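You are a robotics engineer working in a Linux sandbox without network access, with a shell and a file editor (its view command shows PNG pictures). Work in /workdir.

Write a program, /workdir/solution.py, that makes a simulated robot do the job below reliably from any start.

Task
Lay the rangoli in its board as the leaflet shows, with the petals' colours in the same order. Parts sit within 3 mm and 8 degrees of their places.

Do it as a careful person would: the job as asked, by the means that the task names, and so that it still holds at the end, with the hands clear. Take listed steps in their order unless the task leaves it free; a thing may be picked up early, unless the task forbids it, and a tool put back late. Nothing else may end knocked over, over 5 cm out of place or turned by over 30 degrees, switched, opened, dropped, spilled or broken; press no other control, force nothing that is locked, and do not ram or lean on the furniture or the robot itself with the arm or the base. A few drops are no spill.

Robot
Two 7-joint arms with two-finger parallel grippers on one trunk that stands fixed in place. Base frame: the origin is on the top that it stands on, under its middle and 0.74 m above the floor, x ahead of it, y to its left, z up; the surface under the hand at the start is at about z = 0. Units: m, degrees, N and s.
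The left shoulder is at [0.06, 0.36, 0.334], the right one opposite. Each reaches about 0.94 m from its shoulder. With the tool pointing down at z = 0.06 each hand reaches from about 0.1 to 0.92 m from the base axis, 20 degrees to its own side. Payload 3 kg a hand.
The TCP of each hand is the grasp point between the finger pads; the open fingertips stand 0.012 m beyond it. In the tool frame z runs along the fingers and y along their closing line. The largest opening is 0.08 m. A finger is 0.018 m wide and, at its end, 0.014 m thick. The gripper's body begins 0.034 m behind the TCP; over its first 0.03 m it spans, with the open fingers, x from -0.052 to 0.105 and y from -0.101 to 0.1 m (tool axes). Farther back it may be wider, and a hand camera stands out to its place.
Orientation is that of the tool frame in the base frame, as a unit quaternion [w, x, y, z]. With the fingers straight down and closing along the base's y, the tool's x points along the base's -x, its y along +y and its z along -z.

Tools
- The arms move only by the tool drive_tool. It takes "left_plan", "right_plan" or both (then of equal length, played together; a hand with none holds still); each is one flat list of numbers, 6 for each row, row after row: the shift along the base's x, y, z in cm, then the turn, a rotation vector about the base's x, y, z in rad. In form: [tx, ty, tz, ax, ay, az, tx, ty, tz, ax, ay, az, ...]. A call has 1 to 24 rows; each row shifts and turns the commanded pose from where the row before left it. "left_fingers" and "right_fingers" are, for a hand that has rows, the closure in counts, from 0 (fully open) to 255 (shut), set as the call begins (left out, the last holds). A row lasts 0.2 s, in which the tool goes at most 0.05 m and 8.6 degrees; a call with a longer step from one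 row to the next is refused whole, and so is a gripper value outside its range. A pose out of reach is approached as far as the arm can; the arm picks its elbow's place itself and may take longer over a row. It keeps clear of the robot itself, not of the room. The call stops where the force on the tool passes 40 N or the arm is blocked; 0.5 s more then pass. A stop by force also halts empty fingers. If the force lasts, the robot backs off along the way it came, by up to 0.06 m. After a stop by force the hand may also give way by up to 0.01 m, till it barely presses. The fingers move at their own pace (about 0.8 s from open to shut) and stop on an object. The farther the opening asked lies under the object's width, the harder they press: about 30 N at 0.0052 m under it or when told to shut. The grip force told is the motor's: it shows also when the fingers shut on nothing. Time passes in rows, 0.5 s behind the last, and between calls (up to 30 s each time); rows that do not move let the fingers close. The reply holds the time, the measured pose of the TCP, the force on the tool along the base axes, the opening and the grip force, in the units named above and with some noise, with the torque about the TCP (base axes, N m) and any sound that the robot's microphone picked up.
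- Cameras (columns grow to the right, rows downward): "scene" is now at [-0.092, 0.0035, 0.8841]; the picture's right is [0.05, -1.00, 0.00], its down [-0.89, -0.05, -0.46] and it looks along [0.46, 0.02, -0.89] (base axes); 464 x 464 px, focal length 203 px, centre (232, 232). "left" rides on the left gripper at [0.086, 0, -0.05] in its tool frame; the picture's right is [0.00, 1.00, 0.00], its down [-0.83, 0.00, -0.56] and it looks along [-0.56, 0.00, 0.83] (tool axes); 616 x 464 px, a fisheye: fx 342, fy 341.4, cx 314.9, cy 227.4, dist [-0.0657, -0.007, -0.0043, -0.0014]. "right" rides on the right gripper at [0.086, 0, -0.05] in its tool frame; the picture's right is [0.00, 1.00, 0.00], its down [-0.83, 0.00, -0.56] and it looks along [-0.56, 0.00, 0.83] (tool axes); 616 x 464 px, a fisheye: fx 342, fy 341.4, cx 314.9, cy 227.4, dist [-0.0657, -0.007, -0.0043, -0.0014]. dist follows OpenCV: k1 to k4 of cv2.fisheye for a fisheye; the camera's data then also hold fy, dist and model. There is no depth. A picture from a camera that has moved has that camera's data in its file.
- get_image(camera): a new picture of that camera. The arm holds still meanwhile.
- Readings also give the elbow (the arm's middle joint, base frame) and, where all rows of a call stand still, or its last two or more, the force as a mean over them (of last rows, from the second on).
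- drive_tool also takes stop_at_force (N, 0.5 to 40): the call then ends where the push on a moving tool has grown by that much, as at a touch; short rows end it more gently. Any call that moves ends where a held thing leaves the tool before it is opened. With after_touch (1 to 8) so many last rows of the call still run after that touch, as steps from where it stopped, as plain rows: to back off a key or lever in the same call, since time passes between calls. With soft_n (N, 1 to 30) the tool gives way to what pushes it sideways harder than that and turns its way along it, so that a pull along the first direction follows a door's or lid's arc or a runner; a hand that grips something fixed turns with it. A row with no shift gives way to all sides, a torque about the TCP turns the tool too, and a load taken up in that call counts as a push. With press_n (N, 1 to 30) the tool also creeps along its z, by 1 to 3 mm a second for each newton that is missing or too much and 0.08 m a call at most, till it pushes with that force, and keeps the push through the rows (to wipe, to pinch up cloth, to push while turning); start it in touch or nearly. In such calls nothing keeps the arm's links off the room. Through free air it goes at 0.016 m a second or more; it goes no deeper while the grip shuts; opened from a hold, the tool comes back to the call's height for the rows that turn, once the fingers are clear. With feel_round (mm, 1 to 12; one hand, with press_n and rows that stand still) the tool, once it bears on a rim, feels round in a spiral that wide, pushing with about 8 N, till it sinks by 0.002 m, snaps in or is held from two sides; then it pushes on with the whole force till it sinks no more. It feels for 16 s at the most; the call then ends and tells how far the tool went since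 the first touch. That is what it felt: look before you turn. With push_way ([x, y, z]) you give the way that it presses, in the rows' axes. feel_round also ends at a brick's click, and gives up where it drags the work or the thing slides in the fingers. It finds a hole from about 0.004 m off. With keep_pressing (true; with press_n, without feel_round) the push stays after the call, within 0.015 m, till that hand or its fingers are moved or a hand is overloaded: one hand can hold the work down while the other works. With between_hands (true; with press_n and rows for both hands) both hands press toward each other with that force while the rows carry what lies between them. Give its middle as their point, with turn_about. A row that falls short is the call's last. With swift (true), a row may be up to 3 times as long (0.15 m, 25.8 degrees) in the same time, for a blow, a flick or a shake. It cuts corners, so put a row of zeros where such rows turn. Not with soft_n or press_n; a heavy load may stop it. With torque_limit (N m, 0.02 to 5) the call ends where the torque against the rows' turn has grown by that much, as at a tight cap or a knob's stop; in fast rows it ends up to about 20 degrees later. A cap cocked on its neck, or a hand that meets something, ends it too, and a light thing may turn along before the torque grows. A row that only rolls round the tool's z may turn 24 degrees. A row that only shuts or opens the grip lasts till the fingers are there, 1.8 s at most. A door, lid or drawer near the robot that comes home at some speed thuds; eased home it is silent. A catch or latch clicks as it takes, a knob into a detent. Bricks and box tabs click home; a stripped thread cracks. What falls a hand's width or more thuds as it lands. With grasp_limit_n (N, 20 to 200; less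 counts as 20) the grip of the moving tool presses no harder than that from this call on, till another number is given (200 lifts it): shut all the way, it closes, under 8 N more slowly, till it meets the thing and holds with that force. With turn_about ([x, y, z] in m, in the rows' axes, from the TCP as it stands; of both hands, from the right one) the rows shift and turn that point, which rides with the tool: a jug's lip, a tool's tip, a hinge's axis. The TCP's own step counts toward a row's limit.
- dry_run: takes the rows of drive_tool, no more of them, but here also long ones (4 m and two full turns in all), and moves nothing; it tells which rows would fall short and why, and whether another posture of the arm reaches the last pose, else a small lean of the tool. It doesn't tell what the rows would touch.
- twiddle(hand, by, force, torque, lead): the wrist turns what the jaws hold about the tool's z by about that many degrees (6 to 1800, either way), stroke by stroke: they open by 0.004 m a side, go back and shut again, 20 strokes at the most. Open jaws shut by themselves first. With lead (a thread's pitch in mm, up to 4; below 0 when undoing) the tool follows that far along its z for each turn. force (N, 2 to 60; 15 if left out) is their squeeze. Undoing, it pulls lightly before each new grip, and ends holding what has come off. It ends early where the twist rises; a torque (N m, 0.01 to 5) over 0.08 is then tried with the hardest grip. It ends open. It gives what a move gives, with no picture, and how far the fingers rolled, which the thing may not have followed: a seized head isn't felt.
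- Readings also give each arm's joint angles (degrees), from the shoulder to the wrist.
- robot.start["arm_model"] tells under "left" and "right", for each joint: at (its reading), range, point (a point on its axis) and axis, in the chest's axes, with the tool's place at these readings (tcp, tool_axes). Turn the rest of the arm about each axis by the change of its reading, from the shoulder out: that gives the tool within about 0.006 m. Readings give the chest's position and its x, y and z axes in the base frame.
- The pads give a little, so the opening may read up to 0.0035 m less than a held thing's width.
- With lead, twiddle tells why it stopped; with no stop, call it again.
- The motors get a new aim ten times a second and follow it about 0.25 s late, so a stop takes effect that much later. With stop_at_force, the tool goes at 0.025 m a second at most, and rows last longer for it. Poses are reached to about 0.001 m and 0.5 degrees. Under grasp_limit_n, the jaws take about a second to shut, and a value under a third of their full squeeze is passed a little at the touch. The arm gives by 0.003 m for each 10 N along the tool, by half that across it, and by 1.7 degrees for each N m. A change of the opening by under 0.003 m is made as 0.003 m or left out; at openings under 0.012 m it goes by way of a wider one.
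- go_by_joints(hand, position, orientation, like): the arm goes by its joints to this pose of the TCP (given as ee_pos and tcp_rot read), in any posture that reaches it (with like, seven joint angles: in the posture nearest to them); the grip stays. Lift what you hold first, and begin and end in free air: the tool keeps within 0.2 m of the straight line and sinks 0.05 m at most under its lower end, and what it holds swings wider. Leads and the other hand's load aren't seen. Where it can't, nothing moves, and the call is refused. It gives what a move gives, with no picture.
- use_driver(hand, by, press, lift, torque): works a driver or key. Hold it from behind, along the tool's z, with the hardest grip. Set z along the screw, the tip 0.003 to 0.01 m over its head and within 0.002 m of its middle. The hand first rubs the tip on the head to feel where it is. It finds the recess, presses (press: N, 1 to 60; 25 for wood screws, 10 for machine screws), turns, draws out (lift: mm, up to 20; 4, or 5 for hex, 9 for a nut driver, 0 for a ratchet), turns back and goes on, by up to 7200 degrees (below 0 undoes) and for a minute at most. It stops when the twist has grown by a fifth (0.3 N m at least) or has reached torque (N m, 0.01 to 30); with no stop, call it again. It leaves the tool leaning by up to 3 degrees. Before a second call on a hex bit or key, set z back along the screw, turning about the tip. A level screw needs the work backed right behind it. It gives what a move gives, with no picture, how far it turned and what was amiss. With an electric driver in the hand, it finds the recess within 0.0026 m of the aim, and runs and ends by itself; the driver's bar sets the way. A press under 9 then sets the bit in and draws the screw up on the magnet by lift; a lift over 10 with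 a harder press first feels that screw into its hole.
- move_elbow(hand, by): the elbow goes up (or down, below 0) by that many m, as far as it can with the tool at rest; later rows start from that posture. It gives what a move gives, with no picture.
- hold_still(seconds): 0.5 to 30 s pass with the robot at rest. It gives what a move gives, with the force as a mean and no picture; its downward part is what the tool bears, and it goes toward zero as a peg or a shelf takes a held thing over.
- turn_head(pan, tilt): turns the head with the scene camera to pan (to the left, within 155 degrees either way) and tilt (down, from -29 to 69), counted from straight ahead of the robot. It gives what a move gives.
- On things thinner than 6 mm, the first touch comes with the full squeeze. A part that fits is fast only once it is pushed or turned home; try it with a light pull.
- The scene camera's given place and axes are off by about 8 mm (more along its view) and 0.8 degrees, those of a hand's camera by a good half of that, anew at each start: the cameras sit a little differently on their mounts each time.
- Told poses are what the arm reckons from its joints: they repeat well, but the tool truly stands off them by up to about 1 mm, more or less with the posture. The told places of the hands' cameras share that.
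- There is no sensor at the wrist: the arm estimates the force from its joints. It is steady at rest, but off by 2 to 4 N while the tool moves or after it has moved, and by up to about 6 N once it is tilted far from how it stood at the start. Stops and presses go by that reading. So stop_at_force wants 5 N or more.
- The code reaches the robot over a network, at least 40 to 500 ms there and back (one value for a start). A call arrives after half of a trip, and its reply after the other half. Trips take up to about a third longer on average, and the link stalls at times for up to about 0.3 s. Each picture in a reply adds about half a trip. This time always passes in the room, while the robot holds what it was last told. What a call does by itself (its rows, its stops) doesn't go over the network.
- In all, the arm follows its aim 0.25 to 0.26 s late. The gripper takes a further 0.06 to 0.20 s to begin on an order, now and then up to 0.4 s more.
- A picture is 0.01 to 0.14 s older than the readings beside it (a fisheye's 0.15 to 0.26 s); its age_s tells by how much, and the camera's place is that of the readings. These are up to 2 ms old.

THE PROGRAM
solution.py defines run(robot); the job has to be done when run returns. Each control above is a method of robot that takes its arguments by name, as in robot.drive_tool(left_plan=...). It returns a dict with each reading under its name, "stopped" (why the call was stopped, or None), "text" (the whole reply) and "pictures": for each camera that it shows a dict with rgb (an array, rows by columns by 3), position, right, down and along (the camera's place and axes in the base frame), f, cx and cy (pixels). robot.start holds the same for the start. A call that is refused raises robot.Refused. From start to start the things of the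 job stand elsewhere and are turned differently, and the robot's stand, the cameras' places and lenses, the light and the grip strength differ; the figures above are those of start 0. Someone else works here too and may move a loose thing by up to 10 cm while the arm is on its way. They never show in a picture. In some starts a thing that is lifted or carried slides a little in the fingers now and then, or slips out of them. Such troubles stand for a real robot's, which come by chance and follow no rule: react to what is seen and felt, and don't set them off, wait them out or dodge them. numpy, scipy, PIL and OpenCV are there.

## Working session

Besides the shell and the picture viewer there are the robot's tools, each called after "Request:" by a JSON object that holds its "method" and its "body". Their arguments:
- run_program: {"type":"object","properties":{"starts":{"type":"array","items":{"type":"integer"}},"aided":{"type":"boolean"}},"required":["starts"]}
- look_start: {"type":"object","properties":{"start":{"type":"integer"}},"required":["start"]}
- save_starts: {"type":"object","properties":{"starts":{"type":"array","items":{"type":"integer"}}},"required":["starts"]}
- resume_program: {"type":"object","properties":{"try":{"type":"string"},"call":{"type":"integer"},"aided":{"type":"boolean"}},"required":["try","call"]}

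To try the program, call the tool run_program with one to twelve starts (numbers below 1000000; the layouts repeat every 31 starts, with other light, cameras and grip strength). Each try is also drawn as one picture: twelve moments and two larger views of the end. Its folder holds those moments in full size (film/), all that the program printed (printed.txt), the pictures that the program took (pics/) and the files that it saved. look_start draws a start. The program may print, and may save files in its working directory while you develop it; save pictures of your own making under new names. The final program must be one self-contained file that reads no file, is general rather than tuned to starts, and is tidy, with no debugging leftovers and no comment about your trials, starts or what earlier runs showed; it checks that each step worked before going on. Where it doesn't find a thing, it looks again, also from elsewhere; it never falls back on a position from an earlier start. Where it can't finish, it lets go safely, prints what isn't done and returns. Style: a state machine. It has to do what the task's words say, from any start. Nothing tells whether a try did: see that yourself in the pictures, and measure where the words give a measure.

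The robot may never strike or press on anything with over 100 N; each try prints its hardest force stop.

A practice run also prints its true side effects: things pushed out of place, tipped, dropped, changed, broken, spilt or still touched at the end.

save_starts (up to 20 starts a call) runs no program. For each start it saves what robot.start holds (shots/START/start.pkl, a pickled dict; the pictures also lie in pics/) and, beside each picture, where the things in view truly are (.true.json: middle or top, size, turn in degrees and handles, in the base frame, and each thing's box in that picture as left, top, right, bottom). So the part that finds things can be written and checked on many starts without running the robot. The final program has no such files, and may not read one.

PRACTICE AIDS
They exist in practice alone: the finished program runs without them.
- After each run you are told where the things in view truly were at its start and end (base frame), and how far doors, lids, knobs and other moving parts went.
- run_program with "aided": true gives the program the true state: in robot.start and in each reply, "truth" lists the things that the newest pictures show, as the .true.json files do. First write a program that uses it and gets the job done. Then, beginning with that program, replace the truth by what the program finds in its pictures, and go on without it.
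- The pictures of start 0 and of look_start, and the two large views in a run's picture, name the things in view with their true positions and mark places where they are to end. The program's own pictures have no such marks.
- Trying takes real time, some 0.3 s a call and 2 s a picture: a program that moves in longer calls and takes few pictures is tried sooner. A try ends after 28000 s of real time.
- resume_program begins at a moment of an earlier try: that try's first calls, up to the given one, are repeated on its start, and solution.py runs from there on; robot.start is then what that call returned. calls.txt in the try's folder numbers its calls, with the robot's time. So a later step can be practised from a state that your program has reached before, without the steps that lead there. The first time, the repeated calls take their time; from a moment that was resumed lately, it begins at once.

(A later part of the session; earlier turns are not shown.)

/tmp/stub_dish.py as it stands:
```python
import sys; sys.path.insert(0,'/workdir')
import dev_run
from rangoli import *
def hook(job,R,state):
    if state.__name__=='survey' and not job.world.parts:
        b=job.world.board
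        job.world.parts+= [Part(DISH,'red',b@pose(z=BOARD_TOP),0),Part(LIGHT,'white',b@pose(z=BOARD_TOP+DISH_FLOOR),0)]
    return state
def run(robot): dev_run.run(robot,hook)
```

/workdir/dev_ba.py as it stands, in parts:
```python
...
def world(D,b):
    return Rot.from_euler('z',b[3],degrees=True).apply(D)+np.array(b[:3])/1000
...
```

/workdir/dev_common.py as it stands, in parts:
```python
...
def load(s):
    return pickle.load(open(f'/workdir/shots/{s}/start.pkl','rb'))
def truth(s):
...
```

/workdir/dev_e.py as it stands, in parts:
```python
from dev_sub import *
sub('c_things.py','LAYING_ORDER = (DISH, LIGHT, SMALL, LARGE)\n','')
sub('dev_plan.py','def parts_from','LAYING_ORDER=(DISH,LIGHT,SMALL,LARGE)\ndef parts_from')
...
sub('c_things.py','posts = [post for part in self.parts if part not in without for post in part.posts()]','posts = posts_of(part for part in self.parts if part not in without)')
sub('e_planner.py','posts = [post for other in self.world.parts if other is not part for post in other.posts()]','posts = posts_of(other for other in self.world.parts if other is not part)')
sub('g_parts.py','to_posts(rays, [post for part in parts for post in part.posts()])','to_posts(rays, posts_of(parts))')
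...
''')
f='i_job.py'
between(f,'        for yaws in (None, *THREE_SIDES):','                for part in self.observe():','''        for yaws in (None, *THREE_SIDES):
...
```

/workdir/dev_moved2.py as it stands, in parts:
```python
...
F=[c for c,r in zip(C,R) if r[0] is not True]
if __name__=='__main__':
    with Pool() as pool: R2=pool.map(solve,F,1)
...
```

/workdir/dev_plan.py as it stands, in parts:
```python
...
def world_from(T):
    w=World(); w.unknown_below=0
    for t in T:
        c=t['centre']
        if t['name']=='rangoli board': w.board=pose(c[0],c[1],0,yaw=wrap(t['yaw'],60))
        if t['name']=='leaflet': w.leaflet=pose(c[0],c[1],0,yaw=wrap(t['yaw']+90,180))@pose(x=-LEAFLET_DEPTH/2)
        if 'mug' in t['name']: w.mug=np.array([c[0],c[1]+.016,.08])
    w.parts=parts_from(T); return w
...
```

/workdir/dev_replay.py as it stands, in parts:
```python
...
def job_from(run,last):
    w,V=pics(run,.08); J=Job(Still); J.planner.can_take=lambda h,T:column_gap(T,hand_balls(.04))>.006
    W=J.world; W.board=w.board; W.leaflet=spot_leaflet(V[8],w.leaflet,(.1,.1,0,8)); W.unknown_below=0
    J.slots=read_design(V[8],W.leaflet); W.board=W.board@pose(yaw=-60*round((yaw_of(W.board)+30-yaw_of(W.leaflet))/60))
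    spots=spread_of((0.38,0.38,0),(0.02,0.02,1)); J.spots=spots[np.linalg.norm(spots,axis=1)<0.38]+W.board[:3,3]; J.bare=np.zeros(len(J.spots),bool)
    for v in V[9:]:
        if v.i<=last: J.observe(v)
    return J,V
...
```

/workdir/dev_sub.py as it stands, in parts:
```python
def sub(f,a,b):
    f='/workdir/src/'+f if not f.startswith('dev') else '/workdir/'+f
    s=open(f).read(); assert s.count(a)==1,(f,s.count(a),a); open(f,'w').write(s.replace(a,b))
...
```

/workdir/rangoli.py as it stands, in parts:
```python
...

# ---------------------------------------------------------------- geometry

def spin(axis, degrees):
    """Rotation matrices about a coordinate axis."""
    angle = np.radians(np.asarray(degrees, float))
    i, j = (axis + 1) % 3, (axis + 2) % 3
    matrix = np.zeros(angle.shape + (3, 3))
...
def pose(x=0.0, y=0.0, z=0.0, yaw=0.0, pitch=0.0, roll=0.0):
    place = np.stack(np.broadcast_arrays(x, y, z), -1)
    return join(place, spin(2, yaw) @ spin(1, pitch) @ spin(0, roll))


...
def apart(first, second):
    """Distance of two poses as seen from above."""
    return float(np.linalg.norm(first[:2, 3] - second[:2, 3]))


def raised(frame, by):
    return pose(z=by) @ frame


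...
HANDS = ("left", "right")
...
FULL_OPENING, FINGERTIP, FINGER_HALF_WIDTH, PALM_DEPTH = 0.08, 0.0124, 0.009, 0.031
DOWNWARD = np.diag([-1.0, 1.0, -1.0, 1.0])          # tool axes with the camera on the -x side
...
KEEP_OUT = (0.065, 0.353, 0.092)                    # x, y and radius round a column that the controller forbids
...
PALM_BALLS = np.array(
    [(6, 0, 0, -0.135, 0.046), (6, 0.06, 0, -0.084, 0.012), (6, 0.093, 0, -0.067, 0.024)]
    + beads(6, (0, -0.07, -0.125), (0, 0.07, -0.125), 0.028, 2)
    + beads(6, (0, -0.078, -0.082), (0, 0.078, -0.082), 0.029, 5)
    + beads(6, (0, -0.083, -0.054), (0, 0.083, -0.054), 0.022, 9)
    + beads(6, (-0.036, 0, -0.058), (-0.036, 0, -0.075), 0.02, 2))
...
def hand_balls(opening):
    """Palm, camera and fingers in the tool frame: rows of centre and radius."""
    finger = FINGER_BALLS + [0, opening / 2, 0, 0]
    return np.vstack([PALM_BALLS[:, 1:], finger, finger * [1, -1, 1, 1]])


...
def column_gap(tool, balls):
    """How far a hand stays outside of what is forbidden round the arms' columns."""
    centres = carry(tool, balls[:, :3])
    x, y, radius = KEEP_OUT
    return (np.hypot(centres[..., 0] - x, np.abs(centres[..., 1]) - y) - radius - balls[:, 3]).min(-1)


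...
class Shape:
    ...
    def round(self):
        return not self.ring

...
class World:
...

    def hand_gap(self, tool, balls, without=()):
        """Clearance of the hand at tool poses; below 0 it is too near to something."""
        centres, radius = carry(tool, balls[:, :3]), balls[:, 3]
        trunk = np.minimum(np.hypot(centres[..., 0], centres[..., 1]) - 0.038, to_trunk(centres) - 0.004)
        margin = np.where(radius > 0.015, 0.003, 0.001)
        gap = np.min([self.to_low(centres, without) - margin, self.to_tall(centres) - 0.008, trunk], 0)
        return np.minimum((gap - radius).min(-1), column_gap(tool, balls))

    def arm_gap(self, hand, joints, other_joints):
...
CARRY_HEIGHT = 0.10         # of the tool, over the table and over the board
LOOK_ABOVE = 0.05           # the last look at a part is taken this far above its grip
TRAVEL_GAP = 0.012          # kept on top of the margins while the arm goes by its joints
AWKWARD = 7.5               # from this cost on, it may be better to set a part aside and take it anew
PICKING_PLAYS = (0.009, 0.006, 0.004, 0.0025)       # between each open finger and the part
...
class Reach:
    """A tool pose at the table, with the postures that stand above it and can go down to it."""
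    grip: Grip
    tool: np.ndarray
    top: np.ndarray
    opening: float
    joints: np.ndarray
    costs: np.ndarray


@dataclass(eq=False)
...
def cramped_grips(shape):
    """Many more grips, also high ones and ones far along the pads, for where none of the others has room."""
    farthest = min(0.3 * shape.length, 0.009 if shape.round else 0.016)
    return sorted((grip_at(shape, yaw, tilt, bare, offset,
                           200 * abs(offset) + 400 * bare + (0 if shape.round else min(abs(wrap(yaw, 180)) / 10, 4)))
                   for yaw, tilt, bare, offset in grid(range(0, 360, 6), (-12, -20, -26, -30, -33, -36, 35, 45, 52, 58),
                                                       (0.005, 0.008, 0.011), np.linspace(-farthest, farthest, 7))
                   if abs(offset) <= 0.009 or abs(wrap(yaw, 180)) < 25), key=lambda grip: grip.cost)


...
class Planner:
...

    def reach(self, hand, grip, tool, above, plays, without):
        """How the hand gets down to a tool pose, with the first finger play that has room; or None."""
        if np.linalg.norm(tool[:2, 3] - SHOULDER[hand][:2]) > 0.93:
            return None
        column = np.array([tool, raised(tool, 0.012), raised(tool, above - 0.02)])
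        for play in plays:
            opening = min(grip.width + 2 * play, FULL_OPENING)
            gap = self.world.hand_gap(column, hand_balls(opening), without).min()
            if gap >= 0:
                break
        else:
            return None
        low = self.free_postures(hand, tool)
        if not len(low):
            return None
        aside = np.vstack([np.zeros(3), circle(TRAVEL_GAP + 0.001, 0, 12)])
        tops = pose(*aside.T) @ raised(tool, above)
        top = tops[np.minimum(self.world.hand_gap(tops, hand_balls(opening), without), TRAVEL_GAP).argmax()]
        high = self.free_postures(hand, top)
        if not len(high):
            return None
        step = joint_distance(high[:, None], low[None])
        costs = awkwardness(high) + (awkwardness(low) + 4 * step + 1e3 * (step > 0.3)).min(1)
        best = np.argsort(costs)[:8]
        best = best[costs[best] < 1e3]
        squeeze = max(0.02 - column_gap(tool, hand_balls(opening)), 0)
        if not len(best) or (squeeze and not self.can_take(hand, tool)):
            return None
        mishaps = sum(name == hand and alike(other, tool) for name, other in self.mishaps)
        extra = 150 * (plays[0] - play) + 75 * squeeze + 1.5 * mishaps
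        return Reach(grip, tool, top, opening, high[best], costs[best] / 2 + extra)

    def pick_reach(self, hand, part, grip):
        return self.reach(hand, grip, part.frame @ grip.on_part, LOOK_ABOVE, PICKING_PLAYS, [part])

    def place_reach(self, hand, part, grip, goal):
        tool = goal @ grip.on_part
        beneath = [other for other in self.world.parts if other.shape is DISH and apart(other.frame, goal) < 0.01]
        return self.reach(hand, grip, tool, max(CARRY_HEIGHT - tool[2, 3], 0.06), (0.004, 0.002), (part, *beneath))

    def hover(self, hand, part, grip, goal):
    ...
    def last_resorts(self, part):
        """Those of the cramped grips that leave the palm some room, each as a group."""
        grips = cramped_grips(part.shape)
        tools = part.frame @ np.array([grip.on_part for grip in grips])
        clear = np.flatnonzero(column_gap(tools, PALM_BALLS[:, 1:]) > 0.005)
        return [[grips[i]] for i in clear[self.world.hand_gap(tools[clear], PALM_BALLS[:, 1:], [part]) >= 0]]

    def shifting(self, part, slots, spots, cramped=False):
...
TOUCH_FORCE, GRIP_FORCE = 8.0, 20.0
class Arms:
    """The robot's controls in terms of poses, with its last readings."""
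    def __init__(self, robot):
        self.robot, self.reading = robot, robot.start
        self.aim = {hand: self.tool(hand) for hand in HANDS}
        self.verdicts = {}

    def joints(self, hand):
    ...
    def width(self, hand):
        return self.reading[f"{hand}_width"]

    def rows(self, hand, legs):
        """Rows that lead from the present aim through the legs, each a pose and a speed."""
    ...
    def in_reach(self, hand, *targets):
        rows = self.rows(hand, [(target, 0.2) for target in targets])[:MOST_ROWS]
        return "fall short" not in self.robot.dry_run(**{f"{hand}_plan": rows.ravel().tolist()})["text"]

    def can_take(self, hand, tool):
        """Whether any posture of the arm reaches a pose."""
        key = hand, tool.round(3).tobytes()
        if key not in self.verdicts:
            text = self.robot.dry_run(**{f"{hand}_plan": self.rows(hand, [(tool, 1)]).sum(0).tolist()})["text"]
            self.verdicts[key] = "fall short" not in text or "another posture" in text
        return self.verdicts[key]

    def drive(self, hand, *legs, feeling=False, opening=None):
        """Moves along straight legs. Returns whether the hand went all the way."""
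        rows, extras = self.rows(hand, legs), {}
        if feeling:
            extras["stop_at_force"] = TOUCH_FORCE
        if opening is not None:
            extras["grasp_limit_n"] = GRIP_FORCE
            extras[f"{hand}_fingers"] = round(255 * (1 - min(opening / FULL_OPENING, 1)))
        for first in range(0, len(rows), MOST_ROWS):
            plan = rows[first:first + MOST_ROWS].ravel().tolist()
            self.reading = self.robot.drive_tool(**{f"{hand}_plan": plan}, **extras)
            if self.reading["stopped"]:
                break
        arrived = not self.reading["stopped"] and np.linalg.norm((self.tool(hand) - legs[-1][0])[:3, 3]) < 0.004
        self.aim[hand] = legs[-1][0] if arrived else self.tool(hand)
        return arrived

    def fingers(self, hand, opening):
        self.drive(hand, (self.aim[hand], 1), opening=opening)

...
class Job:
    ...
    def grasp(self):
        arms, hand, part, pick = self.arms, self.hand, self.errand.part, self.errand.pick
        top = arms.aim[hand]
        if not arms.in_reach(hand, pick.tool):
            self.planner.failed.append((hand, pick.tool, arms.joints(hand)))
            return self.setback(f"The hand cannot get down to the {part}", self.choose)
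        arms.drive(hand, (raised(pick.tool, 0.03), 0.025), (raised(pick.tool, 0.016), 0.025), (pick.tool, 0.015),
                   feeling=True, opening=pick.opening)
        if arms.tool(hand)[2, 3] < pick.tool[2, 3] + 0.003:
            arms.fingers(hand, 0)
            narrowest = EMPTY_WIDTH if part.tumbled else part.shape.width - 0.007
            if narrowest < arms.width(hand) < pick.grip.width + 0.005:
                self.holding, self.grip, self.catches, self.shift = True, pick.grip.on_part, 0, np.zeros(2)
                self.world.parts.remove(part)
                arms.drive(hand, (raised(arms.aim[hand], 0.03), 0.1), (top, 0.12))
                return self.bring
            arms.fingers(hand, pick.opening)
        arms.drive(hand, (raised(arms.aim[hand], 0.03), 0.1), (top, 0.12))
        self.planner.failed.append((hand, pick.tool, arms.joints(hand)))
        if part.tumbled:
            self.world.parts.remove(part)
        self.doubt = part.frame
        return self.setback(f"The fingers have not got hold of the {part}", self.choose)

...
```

```bash
cd /workdir && cat > /tmp/stub_probe.py <<'EOF'
import sys,pickle; sys.path.insert(0,'/workdir')
from rangoli import *
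def run(robot):
    A=Arms(robot); h='left'
    for op in (.08,.03):
        A.fingers(h,op)
        for yaw in (0,20,35):
            T=pose(.065,-.353,yaw=40)@pose(x=.125,z=.024,yaw=180+yaw,pitch=-33)@DOWNWARD
            for extra in ({},{'left_fingers':0},{'left_fingers':200}):
                try: t=robot.dry_run(**{f'{h}_plan':A.rows(h,[(T,1)]).sum(0).tolist()},**extra)['text']
                except Exception as e: t='EXC '+str(e)
                print(op,yaw,round(column_gap(T,hand_balls(op))*1e3),extra,'Y' if 'fall short' not in t or 'another posture' in t else 'n',t[:60] if 'EXC' in t else '')
EOF
cp /tmp/stub_probe.py solution.py
```

```text
(no output)
```

Request:
{"method": "resume_program", "body": {"try": "028_start71", "call": 196, "aided": true}}

```text
start 71: the program ran to its end; ended at 373 s after 20 calls; force stops 0; side effects: none; picture: runs/033_start71/film.png
truly, at the start (base frame, m): rangoli board middle [0.365, -0.25, 0.012], turned -90.0 degrees; small yellow petal middle [0.277, -0.476, 0.01], turned -134.0 degrees; small green petal middle [0.166, -0.205, 0.01], turned 157.0 degrees; small yellow petal middle [0.527, -0.529, 0.01], turned -60.0 degrees; small green petal middle [0.34, -0.598, 0.01], turned 21.0 degrees; small yellow petal middle [0.106, -0.539, 0.01], turned -88.0 degrees; small green petal middle [0.456, -0.536, 0.01], turned -41.0 degrees; large pink petal middle [0.117, -0.048, 0.01], turned -127.0 degrees; large orange petal middle [0.315, -0.047, 0.01], turned 152.0 degrees; large blue petal middle [0.369, 0.063, 0.01], turned -106.0 degrees; large pink petal middle [0.523, 0.13, 0.01], turned -140.0 degrees; large orange petal middle [0.305, 0.131, 0.01], turned 86.0 degrees; large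 blue petal middle [0.479, 0.008, 0.01], turned 71.0 degrees; lamp dish middle [0.386, -0.742, 0.01], turned 14.0 degrees; tea light middle [0.38, -0.516, 0.017], turned -158.0 degrees; leaflet middle [0.667, -0.179, 0.133], turned -87.0 degrees
truly, at the end (base frame, m): rangoli board middle [0.365, -0.25, 0.012], turned -90.0 degrees; small yellow petal middle [0.365, -0.31, 0.027], turned -90.0 degrees; small green petal middle [0.148, -0.283, 0.01], turned 158.0 degrees; small yellow petal middle [0.416, -0.221, 0.027], turned 31.0 degrees; small green petal middle [0.416, -0.279, 0.027], turned -30.0 degrees; small yellow petal middle [0.315, -0.221, 0.027], turned 151.0 degrees; small green petal middle [0.365, -0.192, 0.027], turned 92.0 degrees; large pink petal middle [0.117, -0.048, 0.01], turned -127.0 degrees; large orange petal middle [0.315, -0.047, 0.01], turned 152.0 degrees; large blue petal middle [0.369, 0.063, 0.01], turned -106.0 degrees; large pink petal middle [0.523, 0.13, 0.01], turned -140.0 degrees; large orange petal middle [0.305, 0.131, 0.01], turned 86.0 degrees; large blue petal middle [0.479, 0.008, 0.01], turned 71.0 degrees; lamp dish middle [0.365, -0.25, 0.027], turned 59.0 degrees; tea light middle [0.365, -0.25, 0.048], turned -156.0 degrees; leaflet middle [0.667, -0.179, 0.133], turned -87.0 degrees
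0.08 0 14 {} Y 
0.08 0 14 {'left_fingers': 0} Y 
0.08 0 14 {'left_fingers': 200} Y 
0.08 20 12 {} Y 
0.08 20 12 {'left_fingers': 0} Y 
0.08 20 12 {'left_fingers': 200} Y 
0.08 35 -1 {} Y 
0.08 35 -1 {'left_fingers': 0} Y 
0.08 35 -1 {'left_fingers': 200} Y 
0.03 0 14 {} Y 
0.03 0 14 {'left_fingers': 0} Y 
0.03 0 14 {'left_fingers': 200} Y 
0.03 20 13 {} Y 
0.03 20 13 {'left_fingers': 0} Y 
0.03 20 13 {'left_fingers': 200} Y 
0.03 35 7 {} Y 
0.03 35 7 {'left_fingers': 0} Y 
0.03 35 7 {'left_fingers': 200} Y
```

```bash
cd /workdir && cat > /tmp/stub_probe.py <<'EOF'
import sys,pickle; sys.path.insert(0,'/workdir')
from rangoli import *
def run(robot):
    A=Arms(robot); h='left'
    for op in (.08,.02):
        A.fingers(h,op)
        for yaw in (30,40,-30,-40):
            s=''
            for extra in ({},{'left_fingers':0},{'left_fingers':200}):
              s+=' '
              for d in np.arange(.102,.135,.003):
                T=pose(.065,-.353,yaw=40)@pose(x=d,z=.024,yaw=180+yaw,pitch=-42)@DOWNWARD
                t=robot.dry_run(**{f'{h}_plan':A.rows(h,[(T,1)]).sum(0).tolist()},**extra)['text']
                s+='Y' if 'fall short' not in t or 'another posture' in t else 'n'
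            print(op,yaw,s)
EOF
cp /tmp/stub_probe.py solution.py
```

```text
(no output)
```

Request:
{"method": "resume_program", "body": {"try": "028_start71", "call": 196, "aided": true}}

```text
start 71: the program ran to its end; ended at 408 s after 290 calls; force stops 0; side effects: none; picture: runs/034_start71/film.png
truly, at the start (base frame, m): rangoli board middle [0.365, -0.25, 0.012], turned -90.0 degrees; small yellow petal middle [0.277, -0.476, 0.01], turned -134.0 degrees; small green petal middle [0.166, -0.205, 0.01], turned 157.0 degrees; small yellow petal middle [0.527, -0.529, 0.01], turned -60.0 degrees; small green petal middle [0.34, -0.598, 0.01], turned 21.0 degrees; small yellow petal middle [0.106, -0.539, 0.01], turned -88.0 degrees; small green petal middle [0.456, -0.536, 0.01], turned -41.0 degrees; large pink petal middle [0.117, -0.048, 0.01], turned -127.0 degrees; large orange petal middle [0.315, -0.047, 0.01], turned 152.0 degrees; large blue petal middle [0.369, 0.063, 0.01], turned -106.0 degrees; large pink petal middle [0.523, 0.13, 0.01], turned -140.0 degrees; large orange petal middle [0.305, 0.131, 0.01], turned 86.0 degrees; large blue petal middle [0.479, 0.008, 0.01], turned 71.0 degrees; lamp dish middle [0.386, -0.742, 0.01], turned 14.0 degrees; tea light middle [0.38, -0.516, 0.017], turned -158.0 degrees; leaflet middle [0.667, -0.179, 0.133], turned -87.0 degrees
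truly, at the end (base frame, m): rangoli board middle [0.365, -0.25, 0.012], turned -90.0 degrees; small yellow petal middle [0.365, -0.31, 0.027], turned -90.0 degrees; small green petal middle [0.148, -0.283, 0.01], turned 158.0 degrees; small yellow petal middle [0.416, -0.221, 0.027], turned 31.0 degrees; small green petal middle [0.416, -0.279, 0.027], turned -30.0 degrees; small yellow petal middle [0.315, -0.221, 0.027], turned 151.0 degrees; small green petal middle [0.365, -0.192, 0.027], turned 92.0 degrees; large pink petal middle [0.117, -0.048, 0.01], turned -127.0 degrees; large orange petal middle [0.315, -0.047, 0.01], turned 152.0 degrees; large blue petal middle [0.369, 0.063, 0.01], turned -106.0 degrees; large pink petal middle [0.523, 0.13, 0.01], turned -140.0 degrees; large orange petal middle [0.305, 0.131, 0.01], turned 86.0 degrees; large blue petal middle [0.479, 0.008, 0.01], turned 71.0 degrees; lamp dish middle [0.365, -0.25, 0.027], turned 59.0 degrees; tea light middle [0.365, -0.25, 0.048], turned -156.0 degrees; leaflet middle [0.667, -0.179, 0.133], turned -87.0 degrees
0.08 30  nnnnYYYYYYYY nnnnYYYYYYYY nnnnYYYYYYYY
0.08 40  nnnnnnnnYYYY nnnnnnnnYYYY nnnnnnnnYYYY
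0.08 -30  nnnnnYYYYYYY nnnnnYYYYYYY nnnnnYYYYYYY
0.08 -40  nnnnnnnnnYYY nnnnnnnnnYYY nnnnnnnnnYYY
0.02 30  nnnnYYYYYYYY nnnnYYYYYYYY nnnnYYYYYYYY
0.02 40  nnnnYYYYYYYY nnnnYYYYYYYY nnnnYYYYYYYY
0.02 -30  nnnnYYYYYYYY nnnnYYYYYYYY nnnnYYYYYYYY
0.02 -40  nnnnYYYYYYYY nnnnYYYYYYYY nnnnYYYYYYYY
```

```bash
cd /workdir && cp rangoli.py solution.py && python - <<'EOF'
from dev_sub import *
sub('c_things.py','''    def hand_gap(self, tool, balls, without=()):
        """Clearance of the hand at tool poses; below 0 it is too near to something."""
''','''    def hand_gap(self, tool, balls, without=(), leeway=0.0):
        """Clearance of the hand at tool poses; below 0 it is too near to something. The leeway is for the columns."""
''')
sub('c_things.py','''column_gap(tool, balls))
''','''column_gap(tool, balls) + leeway)
''')
sub('e_planner.py','''LOOK_ABOVE = 0.05           # the last look at a part is taken this far above its grip
''','''LOOK_ABOVE = 0.05           # the last look at a part is taken this far above its grip
COLUMN_LEEWAY = 0.007       # so far into KEEP_OUT, the controller may still let a hand go
''')
sub('e_planner.py','''    tool: np.ndarray
    top: np.ndarray
    opening: float
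    joints: np.ndarray
    costs: np.ndarray
''','''    tool: np.ndarray
    way: np.ndarray         # back from there, for a unit of height
    top: np.ndarray
    opening: float
    joints: np.ndarray
    costs: np.ndarray
''')
sub('a_geometry.py','''def raised(frame, by):
    return pose(z=by) @ frame
''','''def raised(frame, by, way=UP):
    return pose(*by * way) @ frame
''')
sub('a_geometry.py','''# ---------------------------------------------------------------- geometry

''','''# ---------------------------------------------------------------- geometry

UP = np.array([0.0, 0.0, 1.0])


''')
sub('e_planner.py','''    def reach(self, hand, grip, tool, above, plays, without):''','''    def reach(self, hand, grip, tool, way, above, plays, without):''')
sub('e_planner.py','''        column = np.array([tool, raised(tool, 0.012), raised(tool, above - 0.02)])
        for play in plays:
            opening = min(grip.width + 2 * play, FULL_OPENING)
            gap = self.world.hand_gap(column, hand_balls(opening), without).min()
            if gap >= 0:
                break
''','''        descent = np.array([raised(tool, by, way) for by in (0, 0.012, above - 0.02)])
        for play in plays:
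            opening, leeway = min(grip.width + 2 * play, FULL_OPENING), COLUMN_LEEWAY * (play == plays[-1])
            if self.world.hand_gap(descent, hand_balls(opening), without, leeway).min() >= 0:
                break
''')
sub('e_planner.py','''pose(*aside.T) @ raised(tool, above)''','''pose(*aside.T) @ raised(tool, above, way)''')
sub('e_planner.py','''not self.can_take(hand, tool)):''','''not self.can_take(hand, tool, opening)):''')
sub('e_planner.py','''Reach(grip, tool, top,''','''Reach(grip, tool, way, top,''')
sub('e_planner.py','''        return self.reach(hand, grip, part.frame @ grip.on_part, LOOK_ABOVE, PICKING_PLAYS, [part])
''','''        """The hand comes straight down; by a column, where there is less room higher up, along its fingers."""
        tool, way, above = part.frame @ grip.on_part, UP, LOOK_ABOVE
        along, balls = tool[:3, 2] / tool[2, 2], hand_balls(grip.width)
        if column_gap(tool, balls) < min(0.02, column_gap(raised(tool, above, along), balls) - 0.005):
            way, above = along, LOOK_ABOVE + 0.02
        return self.reach(hand, grip, tool, way, above, PICKING_PLAYS, [part])
''')
sub('e_planner.py','''        return self.reach(hand, grip, tool, max(CARRY_HEIGHT - tool[2, 3], 0.06), (0.004, 0.002), (part, *beneath))
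''','''        above = max(CARRY_HEIGHT - tool[2, 3], 0.06)
        return self.reach(hand, grip, tool, UP, above, (0.004, 0.002), (part, *beneath))
''')
sub('e_planner.py','''        clear = np.flatnonzero(column_gap(tools, PALM_BALLS[:, 1:]) > 0.005)
        return [[grips[i]] for i in clear[self.world.hand_gap(tools[clear], PALM_BALLS[:, 1:], [part]) >= 0]]
''','''        clear = np.flatnonzero(column_gap(tools, PALM_BALLS[:, 1:]) > -0.004)
        clear = clear[self.world.hand_gap(tools[clear], PALM_BALLS[:, 1:], [part], COLUMN_LEEWAY) >= 0]
        return [[grips[i]] for i in clear]
''')
sub('e_planner.py','''(0.005, 0.008, 0.011), np.linspace''','''(0.005, 0.008, 0.011, 0.014), np.linspace''')
sub('h_arms.py','''        self.verdicts = {}
''','''        self.shut = {hand: False for hand in HANDS}
        self.verdicts = {}
''')
sub('h_arms.py','''    def can_take(self, hand, tool):
        """Whether any posture of the arm reaches a pose."""
        key = hand, tool.round(3).tobytes()
        if key not in self.verdicts:
''','''    def can_take(self, hand, tool, opening):
        """Whether any posture of the arm reaches a pose. The controller reckons with the fingers as they are."""
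        key = hand, tool.round(3).tobytes(), round(opening, 3)
        if key not in self.verdicts:
            if not self.shut[hand] and abs(self.width(hand) - opening) > 0.005:
                self.fingers(hand, opening)
''')
sub('h_arms.py','''            extras["grasp_limit_n"] = GRIP_FORCE
''','''            self.shut[hand], extras["grasp_limit_n"] = opening == 0, GRIP_FORCE
''')
sub('i_job.py','''        if not arms.in_reach(hand, pick.tool):
''','''        over, near = raised(pick.tool, 0.03, pick.way), raised(pick.tool, 0.016, pick.way)
        if not arms.in_reach(hand, over, near, pick.tool):
''')
sub('i_job.py','''        arms.drive(hand, (raised(pick.tool, 0.03), 0.025), (raised(pick.tool, 0.016), 0.025), (pick.tool, 0.015),
                   feeling=True, opening=pick.opening)
''','''        arms.drive(hand, (over, 0.025), (near, 0.025), (pick.tool, 0.015), feeling=True, opening=pick.opening)
        back = (raised(arms.aim[hand], 0.03, pick.way), 0.1), (top, 0.12)
''')
sub('i_job.py','''                arms.drive(hand, (raised(arms.aim[hand], 0.03), 0.1), (top, 0.12))
''','''                arms.drive(hand, *back)
''')
sub('i_job.py','''        arms.drive(hand, (raised(arms.aim[hand], 0.03), 0.1), (top, 0.12))
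''','''        arms.drive(hand, *back)
''')
EOF
sh build.sh; grep -n "raised(" rangoli.py | head -40; sed -i 's/^def can(h,T).*/def can(h,T,op):\n    b=hand_balls(op); C=carry(T,b[:,:3]); return (np.minimum(np.linalg.norm(np.abs(C)*[0,1,0]+C*[1,0,1]-[.06,.36,.082],axis=1)-.108,np.hypot(C[:,0]-.06,abs(C[:,1])-.36)-.08)-b[:,3]).min()>-.001/' dev_moved.py; sed -i 's/lambda h,T:column_gap/lambda h,T,op=0:column_gap/' dev_plan.py dev_replay.py
python - <<'EOF'
import re
s=open('/workdir/dev_moved2.py').read()
s=s.replace("if __name__","F.append((9,[i for i,p in enumerate(world_from(truth(9)).parts) if apart(p.frame,pose(.166,-.205))<.01][0],pose(.148,-.283,0,160),{}))\nif __name__")
open('/workdir/dev_moved2.py','w').write(s)
EOF
time OMP_NUM_THREADS=1 python dev_moved2.py
```

```text
71:def raised(frame, by, way=UP):
617:    return raised(frame, -low), 10 * turns_left + abs(tilt) / 30 + 150 * (part_low - low) + 2 * on_end
649:        descent = np.array([raised(tool, by, way) for by in (0, 0.012, above - 0.02)])
660:        tops = pose(*aside.T) @ raised(tool, above, way)
680:        if column_gap(tool, balls) < min(0.02, column_gap(raised(tool, above, along), balls) - 0.005):
1674:            self.arms.drive(hand, (raised(aim, height - aim[2, 3]), 0.12))
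1981:        over, near = raised(pick.tool, 0.03, pick.way), raised(pick.tool, 0.016, pick.way)
1986:        back = (raised(arms.aim[hand], 0.03, pick.way), 0.1), (top, 0.12)
2054:        if not arms.in_reach(hand, raised(target, 0.04), target):
2057:        if arms.drive(hand, (raised(target, 0.045), 0.1), (raised(target, 0.025 if errand.slot else 0.04), 0.1)):
2058:            arms.drive(hand, (raised(target, 0.012), 0.025), (raised(target, 0.007), 0.02), (target, 0.006),
2065:        arms.drive(hand, (raised(arms.aim[hand], 0.03), 0.08), (top, 0.12))
2124:            arms.drive(hand, (raised(arms.aim[hand], 0.015 - arms.aim[hand][2, 3]), 0.025), feeling=True)
0 4 tea light [ 0.164 -0.319] 25 {'trunk': 22, 'low': 90, 'tall': 311} d 105 False 1 13 None
1 24 lamp dish [ 0.173 -0.399] 105 {'trunk': 22, 'low': 83, 'tall': 330} d 118 True 1 21 ('right', 52, 17, False)
2 4 small petal [ 0.103 -0.473] -69 {'trunk': 28, 'low': 107, 'tall': 391} d 126 True 1 21 ('right', 52, 17, False)
3 17 small petal [ 0.169 -0.299] -174 {'trunk': 34, 'low': 29, 'tall': 353} d 118 True 1 14 ('left', 20, 22, False)
4 27 large petal [0.109 0.244] -65 {'trunk': 21, 'low': 87, 'tall': 436} d 118 True 1 11 ('right', 30, 18, False)
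5 3 large petal [0.173 0.329] 40 {'trunk': 19, 'low': 124, 'tall': 433} d 110 True 1 14 ('left', 52, 23, False)
6 3 small petal [ 0.174 -0.366] -70 {'trunk': 27, 'low': 106, 'tall': 324} d 109 True 1 14 ('right', 52, 26, False)
7 8 small petal [ 0.177 -0.368] -60 {'trunk': 29, 'low': 62, 'tall': 315} d 113 True 1 13 ('left', 52, 20, False)
8 25 large petal [0.125 0.463] 158 {'trunk': 32, 'low': 112, 'tall': 336} d 125 True 1 16 ('left', 52, 17, False)
9 4 small petal [ 0.143 -0.436] 32 {'trunk': 27, 'low': 55, 'tall': 339} d 114 False 2 29 None
10 2 small petal [ 0.156 -0.432] 66 {'trunk': 37, 'low': 141, 'tall': 384} d 121 True 1 18 ('right', 52, 17, False)
11 30 small petal [ 0.154 -0.439] 4 {'trunk': 33, 'low': 147, 'tall': 367} d 124 True 1 18 ('right', 52, 17, False)
12 20 small petal [ 0.128 -0.256] 40 {'trunk': 32, 'low': 45, 'tall': 373} d 116 True 2 18 ('left', 30, 18, False)
13 17 small petal [ 0.15  -0.433] 122 {'trunk': 24, 'low': 100, 'tall': 376} d 117 True 1 17 ('right', 52, 17, False)
14 9 small petal [ 0.129 -0.454] 67 {'trunk': 33, 'low': 124, 'tall': 398} d 119 True 1 18 ('right', 52, 17, False)
15 17 small petal [ 0.155 -0.436] -77 {'trunk': 31, 'low': 101, 'tall': 376} d 123 True 1 19 ('right', 52, 17, False)
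16 29 small petal [ 0.096 -0.25 ] 124 {'trunk': 27, 'low': 109, 'tall': 413} d 108 False 1 9 None
17 14 small petal [ 0.155 -0.286] 71 {'trunk': 29, 'low': 65, 'tall': 338} d 112 True 1 14 ('left', 33, 24, False)
18 12 small petal [0.084 0.012] 97 {'trunk': 23, 'low': 95, 'tall': 383} d 341 True 1 9 ('left', 30, 18, False)
19 4 small petal [ 0.161 -0.386] 118 {'trunk': 19, 'low': 63, 'tall': 319} d 101 False 1 11 None
20 8 small petal [ 0.16 -0.4 ] 114 {'trunk': 22, 'low': 100, 'tall': 336} d 106 True 1 13 ('right', 52, 23, False)
21 24 lamp dish [ 0.159 -0.298] 77 {'trunk': 19, 'low': 98, 'tall': 337} d 109 True 1 26 ('right', 52, 17, False)
22 29 small petal [ 0.125 -0.27 ] -118 {'trunk': 18, 'low': 90, 'tall': 388} d 102 True 1 10 ('left', 30, 18, False)
23 28 small petal [ 0.116 -0.263] 154 {'trunk': 28, 'low': 72, 'tall': 364} d 103 False 1 8 None
24 0 large petal [0.69  0.361] 149 {'trunk': 530, 'low': 150, 'tall': 35} d 625 True 1 5 ('left', 12, 27, False)
25 4 small petal [ 0.156 -0.429] 132 {'trunk': 26, 'low': 23, 'tall': 331} d 119 True 2 30 ('right', 52, 17, False)
26 0 large petal [0.66  0.301] 38 {'trunk': 502, 'low': 130, 'tall': 32} d 597 True 1 8 ('left', 20, 28, False)
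27 9 small petal [ 0.148 -0.283] 160 {} d 109 True 1 11 ('left', 33, 24, False)
real	3m43.936s
user	7m7.355s
sys	0m1.919s
```

```bash
cd /workdir && cp /tmp/stub_dish.py solution.py
```

```text
(no output)
```

Request:
{"method": "resume_program", "body": {"try": "028_start71", "call": 196, "aided": true}}

```text
start 71: the program ran to its end; ended at 889 s after 291 calls; force stops 0; side effects: none; picture: runs/035_start71/film.png
truly, at the start (base frame, m): rangoli board middle [0.365, -0.25, 0.012], turned -90.0 degrees; small yellow petal middle [0.277, -0.476, 0.01], turned -134.0 degrees; small green petal middle [0.166, -0.205, 0.01], turned 157.0 degrees; small yellow petal middle [0.527, -0.529, 0.01], turned -60.0 degrees; small green petal middle [0.34, -0.598, 0.01], turned 21.0 degrees; small yellow petal middle [0.106, -0.539, 0.01], turned -88.0 degrees; small green petal middle [0.456, -0.536, 0.01], turned -41.0 degrees; large pink petal middle [0.117, -0.048, 0.01], turned -127.0 degrees; large orange petal middle [0.315, -0.047, 0.01], turned 152.0 degrees; large blue petal middle [0.369, 0.063, 0.01], turned -106.0 degrees; large pink petal middle [0.523, 0.13, 0.01], turned -140.0 degrees; large orange petal middle [0.305, 0.131, 0.01], turned 86.0 degrees; large blue petal middle [0.479, 0.008, 0.01], turned 71.0 degrees; lamp dish middle [0.386, -0.742, 0.01], turned 14.0 degrees; tea light middle [0.38, -0.516, 0.017], turned -158.0 degrees; leaflet middle [0.667, -0.179, 0.133], turned -87.0 degrees
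truly, at the end (base frame, m): rangoli board middle [0.365, -0.25, 0.012], turned -90.0 degrees; small yellow petal middle [0.365, -0.31, 0.027], turned -90.0 degrees; small green petal middle [0.136, -0.294, 0.01], turned -171.0 degrees; small yellow petal middle [0.416, -0.221, 0.027], turned 31.0 degrees; small green petal middle [0.416, -0.279, 0.027], turned -30.0 degrees; small yellow petal middle [0.315, -0.221, 0.027], turned 151.0 degrees; small green petal middle [0.365, -0.192, 0.027], turned 92.0 degrees; large pink petal middle [0.117, -0.048, 0.01], turned -127.0 degrees; large orange petal middle [0.315, -0.047, 0.01], turned 152.0 degrees; large blue petal middle [0.369, 0.063, 0.01], turned -106.0 degrees; large pink petal middle [0.523, 0.13, 0.01], turned -140.0 degrees; large orange petal middle [0.305, 0.131, 0.01], turned 86.0 degrees; large blue petal middle [0.479, 0.008, 0.01], turned 71.0 degrees; lamp dish middle [0.365, -0.25, 0.027], turned 59.0 degrees; tea light middle [0.365, -0.25, 0.048], turned -156.0 degrees
Not laid: green small petal at -120 degrees, orange large petal at 30 degrees, blue large petal at 90 degrees, pink large petal at 150 degrees, orange large petal at -150 degrees, blue large petal at -90 degrees, pink large petal at -30 degrees
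clock 888.7 calls 292 setbacks 2 477s
```

```bash
cd /workdir && cp rangoli.py solution.py; grep -v "posture off" runs/035_start71/out.txt | cut -c1-300; cat > dev_c71.py <<'EOF'
import pickle,sys
from dev_plan import *
L=pickle.load(open(f'runs/{sys.argv[1]}/log.pkl','rb'))
for i,(n,kw,r) in enumerate(L):
    if int(sys.argv[2])<=i<=int(sys.argv[3]):
        h=kw.get('hand') or kw.get('camera') or list(kw)[0].split('_')[0]
        if isinstance(r,tuple): print(i,n,r); continue
        if n=='dry_run': print(i,'dry',len(list(kw.values())[0])//6,h,r['text'][:150])
        else: print(i,n,h,r.get('tag'),r.get(h+'_ee_pos'),r.get(h+'_width'),r.get(h+'_contact_force'),(r.get('stopped') or '')[:80],kw.get(h+'_fingers',''))
EOF
python dev_c71.py 035_start71 50 125 | cut -c1-200
```

```text
[0] 0s stand_back
[4] 5s find_board
[5] 6s calibrate
     mounts [array([ 2.3, -3.4, -1.3]), array([-1.3, -0.5,  6.3])] board [ 0.365 -0.25 ]
[26] 41s read_leaflet
The leaflet's petals, anticlockwise: green, yellow, green, yellow, green, yellow, orange, blue, pink, orange, blue, pink
[28] 44s survey
To be laid: green small petal, yellow small petal, blue large petal, blue large petal, pink large petal, orange large petal, orange large petal, pink large petal
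     mug [0.675 0.287 0.081] bare 346 parts 14
[54] 96s yellow small petal [ 0.416 -0.223] left -> [ 0.22 -0.07] tilt 0 [ 58.  41.   1.  95.  -1.  43. -90.]
The yellow small petal lies in its place already
[126] 148s green small petal [ 0.148 -0.284] right -> [0.22 0.01] tilt 52 [ 57.   9.  -6. 154.  -3.  69.  -2.]
     seen-true [ 0.4 -0.   0. ] -0.2
The fingers have not got hold of the green small petal
[139] 163s search
[144] 177s survey
To be laid: blue large petal, blue large petal, orange large petal, orange large petal, green small petal, pink large petal, pink large petal
     mug [0.675 0.286 0.081] bare 352 parts 14
[171] 235s survey
To be laid: blue large petal, blue large petal, orange large petal, green small petal, pink large petal, pink large petal, orange large petal
     mug [0.674 0.287 0.081] bare 357 parts 14
[204] 308s survey
To be laid: blue large petal, orange large petal, green small petal, pink large petal, pink large petal, orange large petal, blue large petal
     mug [0.673 0.286 0.081] bare 361 parts 14
[245] 389s survey
To be laid: green small petal, pink large petal, blue large petal, orange large petal, pink large petal, orange large petal, blue large petal
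     mug [0.674 0.284 0.081] bare 363 parts 14
[289] 471s survey
GIVING UP a part is missing or out of reach
     mug [0.674 0.284 0.081] bare 363 parts 14
[289] 471s finish
Not laid: green small petal at -120 degrees, orange large petal at 30 degrees, blue large petal at 90 degrees, pink large petal at 150 degrees, orange large petal at -150 degrees, blue large petal at -90 degrees, pink large petal at -30 degrees
clock 888.7 calls 292 setbacks 2 477s
50 get_image left survey None None None  
51 go_by_joints left survey [0.3599, 0.2842, 0.2656] 0.0801 [1.6, 0.3, 0.8]  
52 get_image left survey None None None  
53 go_by_joints left survey [0.2233, 0.0962, 0.2659] 0.0801 [-0.1, -1.2, -0.5]  
54 get_image left survey None None None  
55 go_by_joints left approach [0.4105, -0.2259, 0.0875] 0.0801 [0.2, -0.7, -0.1]  
56 get_image left approach None None None  
57 drive_tool left choose [0.4106, -0.2258, 0.0876] 0.0471 [0.4, -0.7, -0.1]  105
58 dry 1 left left hand would fall short: row 1 (row 1: the arm would meet the robot's body; short by 0.016 m and 3.0 degrees; no clear posture reaches the last pos
59 dry 1 left left hand would fall short: row 1 (row 1: the arm would meet the robot's body; short by 0.018 m and 3.0 degrees; no clear posture reaches the last pos
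60 dry 1 left left hand would fall short: row 1 (row 1: the arm would meet the robot's body; short by 0.02 m and 4.0 degrees; no clear posture reaches the last pose
61 drive_tool left choose [0.4105, -0.2258, 0.0876] 0.0541 [0.3, -0.7, -0.1]  83
62 dry 1 left left hand would fall short: row 1 (row 1: the arm would meet the robot's body; short by 0.012 m and 2.0 degrees; no clear posture reaches the last pos
63 drive_tool left choose [0.4105, -0.2258, 0.0875] 0.046 [0.4, -0.5, -0.2]  107
64 dry 1 left left hand would fall short: row 1 (row 1: the arm would meet the robot's body; short by 0.014 m and 3.0 degrees; no clear posture reaches the last pos
65 drive_tool left choose [0.4105, -0.2258, 0.0874] 0.0291 [0.4, -0.7, -0.2]  163
66 dry 1 left left hand would fall short: row 1 (row 1: the arm would meet the robot's body; short by 0.015 m and 2.0 degrees; no clear posture reaches the last pos
67 drive_tool left choose [0.4105, -0.2258, 0.0874] 0.0471 [0.7, -1.0, -0.5]  105
68 dry 1 left left hand would fall short: row 1 (row 1: the arm would meet the robot's body; short by 0.016 m and 3.0 degrees; no clear posture reaches the last pos
69 drive_tool left choose [0.4105, -0.2258, 0.0873] 0.0299 [0.6, -1.0, -0.6]  161
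70 dry 1 left left hand would fall short: row 1 (row 1: the arm would meet the robot's body; short by 0.013 m and 2.0 degrees; no clear posture reaches the last pos
71 drive_tool left choose [0.4104, -0.2258, 0.0873] 0.0471 [0.7, -1.0, -0.6]  105
72 dry 1 left left hand would fall short: row 1 (row 1: the arm would meet the robot's body; short by 0.017 m and 3.0 degrees; no clear posture reaches the last pos
73 dry 1 left left hand would fall short: row 1 (row 1: the arm would meet the robot's body; short by 0.019 m and 3.0 degrees; no clear posture reaches the last pos
74 drive_tool left choose [0.4104, -0.2258, 0.0872] 0.0291 [0.4, -0.9, -0.6]  163
75 dry 1 left left hand would fall short: row 1 (row 1: the arm would meet the robot's body; short by 0.015 m and 2.0 degrees; no clear posture reaches the last pos
76 drive_tool left choose [0.4104, -0.2258, 0.0871] 0.0471 [0.5, -1.1, -0.7]  105
77 dry 1 left left hand would fall short: row 1 (row 1: the arm would meet the robot's body; short by 0.012 m and 2.0 degrees; no clear posture reaches the last pos
78 dry 1 left left hand would fall short: row 1 (row 1: the arm would meet the robot's body; short by 0.013 m and 3.0 degrees; no clear posture reaches the last pos
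79 dry 1 left left hand would fall short: row 1 (row 1: the arm would meet the robot's body; short by 0.016 m and 3.0 degrees; no clear posture reaches the last pos
80 drive_tool left choose [0.4104, -0.2258, 0.0871] 0.0299 [0.6, -1.1, -0.5]  161
81 dry 1 left left hand would fall short: row 1 (row 1: the arm would meet the robot's body; short by 0.013 m and 2.0 degrees; no clear posture reaches the last pos
82 drive_tool left choose [0.4103, -0.2257, 0.088] 0.046 [0.7, -0.6, -0.8]  107
83 dry 1 left left hand would fall short: row 1 (row 1: the arm would meet the robot's body; short by 0.014 m and 2.0 degrees; no clear posture reaches the last pos
84 dry 1 left left hand would fall short: row 1 (row 1: the arm would meet the robot's body; short by 0.017 m and 3.0 degrees; no clear posture reaches the last pos
85 dry 1 left left hand would fall short: row 1 (row 1: the arm would meet the robot's body; short by 0.018 m and 3.0 degrees; no clear posture reaches the last pos
86 drive_tool left choose [0.4103, -0.2257, 0.0879] 0.0291 [0.6, -0.9, -0.9]  163
87 dry 1 left left hand would fall short: row 1 (row 1: the arm would meet the robot's body; short by 0.015 m and 2.0 degrees; no clear posture reaches the last pos
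88 drive_tool left choose [0.4103, -0.2257, 0.0879] 0.0471 [0.7, -0.7, -1.0]  105
89 dry 1 left left hand would fall short: row 1 (row 1: the arm would meet the robot's body; short by 0.012 m and 2.0 degrees; no clear posture reaches the last pos
90 dry 1 left left hand would fall short: row 1 (row 1: the arm would meet the robot's body; short by 0.013 m and 3.0 degrees; no clear posture reaches the last pos
91 dry 1 left left hand would fall short: row 1 (row 1: the arm would meet the robot's body; short by 0.016 m and 3.0 degrees; no clear posture reaches the last pos
92 drive_tool left choose [0.4103, -0.2257, 0.0878] 0.0299 [0.8, -0.9, -0.9]  161
93 dry 1 left left hand would fall short: row 1 (row 1: the arm would meet the robot's body; short by 0.013 m and 2.0 degrees; no clear posture reaches the last pos
94 drive_tool left choose [0.4102, -0.2257, 0.0878] 0.0471 [0.5, -0.8, -0.9]  105
95 dry 1 left left hand would fall short: row 1 (row 1: the arm would meet the robot's body; short by 0.013 m and 2.0 degrees; no clear posture reaches the last pos
96 dry 1 left left hand would fall short: row 1 (row 1: the arm would meet the robot's body; short by 0.014 m and 2.0 degrees; no clear posture reaches the last pos
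97 dry 1 left left hand would fall short: row 1 (row 1: the arm would meet the robot's body; short by 0.017 m and 3.0 degrees; no clear posture reaches the last pos
98 dry 1 left left hand would fall short: row 1 (row 1: the arm would meet the robot's body; short by 0.018 m and 3.0 degrees; no clear posture reaches the last pos
99 dry 1 left left hand would fall short: row 1 (row 1: the arm would meet the robot's body; short by 0.012 m and 2.0 degrees; no clear posture reaches the last pos
100 dry 1 left left hand would fall short: row 1 (row 1: the arm would meet the robot's body; short by 0.013 m and 3.0 degrees; no clear posture reaches the last pos
101 dry 1 left left hand would fall short: row 1 (row 1: the arm would meet the robot's body; short by 0.003 m and 2.0 degrees; no clear posture reaches the last pos
102 drive_tool right choose [0.3191, -0.8539, 0.3863] 0.0468 [-0.3, 1.9, 1.1]  107
103 dry 1 right right hand would fall short: row 1 (row 1: the arm would meet the robot's body; short by 0.329 m and 37.0 degrees; no clear posture reaches the last p
104 dry 1 left left hand would fall short: row 1 (row 1: the arm would meet the robot's body; short by 0.007 m and 1.0 degrees; no clear posture reaches the last pos
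105 dry 1 left left hand would fall short: row 1 (row 1: the arm would meet the robot's body; short by 0.01 m and 2.0 degrees; no clear posture reaches the last pose
106 dry 1 left left hand would fall short: row 1 (row 1: the arm would meet the robot's body; short by 0.014 m and 2.0 degrees; no clear posture reaches the last pos
107 dry 1 left left hand would fall short: row 1 (row 1: the arm would meet the robot's body; short by 0.016 m and 3.0 degrees; no clear posture reaches the last pos
108 dry 1 left left hand would fall short: row 1 (row 1: the arm would meet the robot's body; short by 0.013 m and 2.0 degrees; no clear posture reaches the last pos
109 dry 1 left left hand would fall short: row 1 (row 1: the arm would meet the robot's body; short by 0.014 m and 2.0 degrees; no clear posture reaches the last pos
110 dry 1 left left hand would fall short: row 1 (row 1: the arm would meet the robot's body; short by 0.017 m and 3.0 degrees; no clear posture reaches the last pos
111 dry 1 left left hand would fall short: row 1 (row 1: the arm would meet the robot's body; short by 0.018 m and 3.0 degrees; no clear posture reaches the last pos
112 drive_tool left choose [0.4102, -0.2257, 0.0877] 0.059 [0.7, -0.5, -1.0]  66
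113 dry 1 left left hand would fall short: row 1 (row 1: the arm would meet the robot's body; short by 0.008 m and 1.0 degrees; no clear posture reaches the last pos
114 drive_tool left choose [0.4101, -0.2257, 0.0876] 0.0471 [0.6, -0.7, -0.8]  105
115 dry 1 left left hand would fall short: row 1 (row 1: the arm would meet the robot's body; short by 0.011 m and 2.0 degrees; no clear posture reaches the last pos
116 dry 1 left left hand would fall short: row 1 (row 1: the arm would meet the robot's body; short by 0.013 m and 3.0 degrees; no clear posture reaches the last pos
117 dry 1 left left hand would fall short: row 1 (row 1: the arm would meet the robot's body; short by 0.003 m and 2.0 degrees; no clear posture reaches the last pos
118 dry 1 right right hand would fall short: row 1 (row 1: the arm would meet the robot's body; short by 0.327 m and 37.0 degrees; no clear posture reaches the last p
119 dry 1 left left hand would fall short: row 1 (row 1: the arm would meet the robot's body; short by 0.007 m and 1.0 degrees; no clear posture reaches the last pos
120 dry 1 left left hand would fall short: row 1 (row 1: the arm would meet the robot's body; short by 0.01 m and 2.0 degrees; no clear posture reaches the last pose
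121 dry 1 left left hand would fall short: row 1 (row 1: the arm would meet the robot's body; short by 0.003 m and 2.0 degrees; no clear posture reaches the last pos
122 dry 1 right right hand would fall short: row 1 (row 1: the arm would meet the robot's body; short by 0.327 m and 37.0 degrees; no clear posture reaches the last p
123 dry 1 left every row is in reach
124 dry 1 right right hand would fall short: row 1 (row 1: the arm would meet the robot's body; short by 0.308 m and 34.0 degrees; another posture of the arm reaches 
125 dry 1 left left hand would fall short: row 1 (row 1: the arm would meet the robot's body; short by 0.003 m and 2.0 degrees; no clear posture reaches the last pos
```

```bash
cd /workdir && python dev_c71.py 035_start71 126 142 | cut -c1-200; ls runs/035_start71/pics | sed -n 50,70p; python - <<'EOF'
import pickle
from dev_plan import *
L=pickle.load(open('runs/035_start71/log.pkl','rb'))
for i in range(130,140):
    n,kw,r=L[i]
    if n=='drive_tool': print(i,r['right_ee_pos'],r['right_tcp_rot'],[ (t['name'],t['centre'],t['yaw']) for t in (r.get('truth') or {}).get('things',[]) if 'green' in t['name']] if isinstance(r.get('truth'),dict) else '')
EOF
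```

```text
126 dry 1 right right hand would fall short: row 1 (row 1: the arm would meet the robot's body; short by 0.324 m and 37.0 degrees; no clear posture reaches the last p
127 go_by_joints left approach [0.6668, 0.1539, 0.3069] 0.0471 [0.8, -0.3, -0.8]  
128 go_by_joints left approach [0.6117, 0.5746, 0.4321] 0.0471 [0.5, -1.2, -0.6]  
129 go_by_joints left approach [0.3171, 0.8529, 0.3848] 0.0471 [-0.4, -0.3, 0.3]  
130 go_by_joints right approach [0.4907, -0.4005, 0.2567] 0.0468 [0.1, 2.9, 0.6]  
131 go_by_joints right approach [0.2064, -0.2026, 0.0953] 0.0468 [2.3, 2.2, 0.5]  
132 get_image right approach None None None  
133 dry 1 right every row is in reach
134 dry 4 right every row is in reach
135 drive_tool right grasp [0.1596, -0.2703, 0.031] 0.0437 [2.7, 1.6, 0.7]  116
136 drive_tool right grasp [0.156, -0.276, 0.0253] 0.0437 [0.8, 0.7, -0.8]  116
137 drive_tool right grasp [0.156, -0.2758, 0.0253] 0.0 [0.6, 0.5, 0.4]  255
138 drive_tool right grasp [0.156, -0.2758, 0.0253] 0.0432 [0.6, 0.2, 0.0]  116
139 drive_tool right grasp [0.2066, -0.2031, 0.0957] 0.0432 [1.2, 0.5, -0.2]  
140 go_by_joints right search [0.4908, -0.4015, 0.2605] 0.0432 [-0.4, 3.0, -0.2]  
141 go_by_joints right search [0.3169, -0.8541, 0.3871] 0.0432 [0.2, 2.1, 0.8]  
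142 go_by_joints left search [0.6492, 0.2506, 0.3916] 0.0471 [1.0, -0.6, -1.0]  
386_left.png
388_left.json
388_left.png
390_left.json
390_left.png
392_left.json
392_left.png
394_left.json
394_left.png
397_left.json
397_left.png
400_right.json
400_right.png
402_right.json
402_right.png
404_right.json
404_right.png
406_right.json
406_right.png
409_right.json
409_right.png
135 [0.1596, -0.2703, 0.031] [-0.388, -0.422, 0.793, -0.205] 
136 [0.156, -0.276, 0.0253] [-0.388, -0.422, 0.793, -0.205] 
137 [0.156, -0.2758, 0.0253] [-0.388, -0.422, 0.793, -0.205] 
138 [0.156, -0.2758, 0.0253] [-0.388, -0.422, 0.793, -0.205] 
139 [0.2066, -0.2031, 0.0957] [-0.387, -0.419, 0.796, -0.203] 
```

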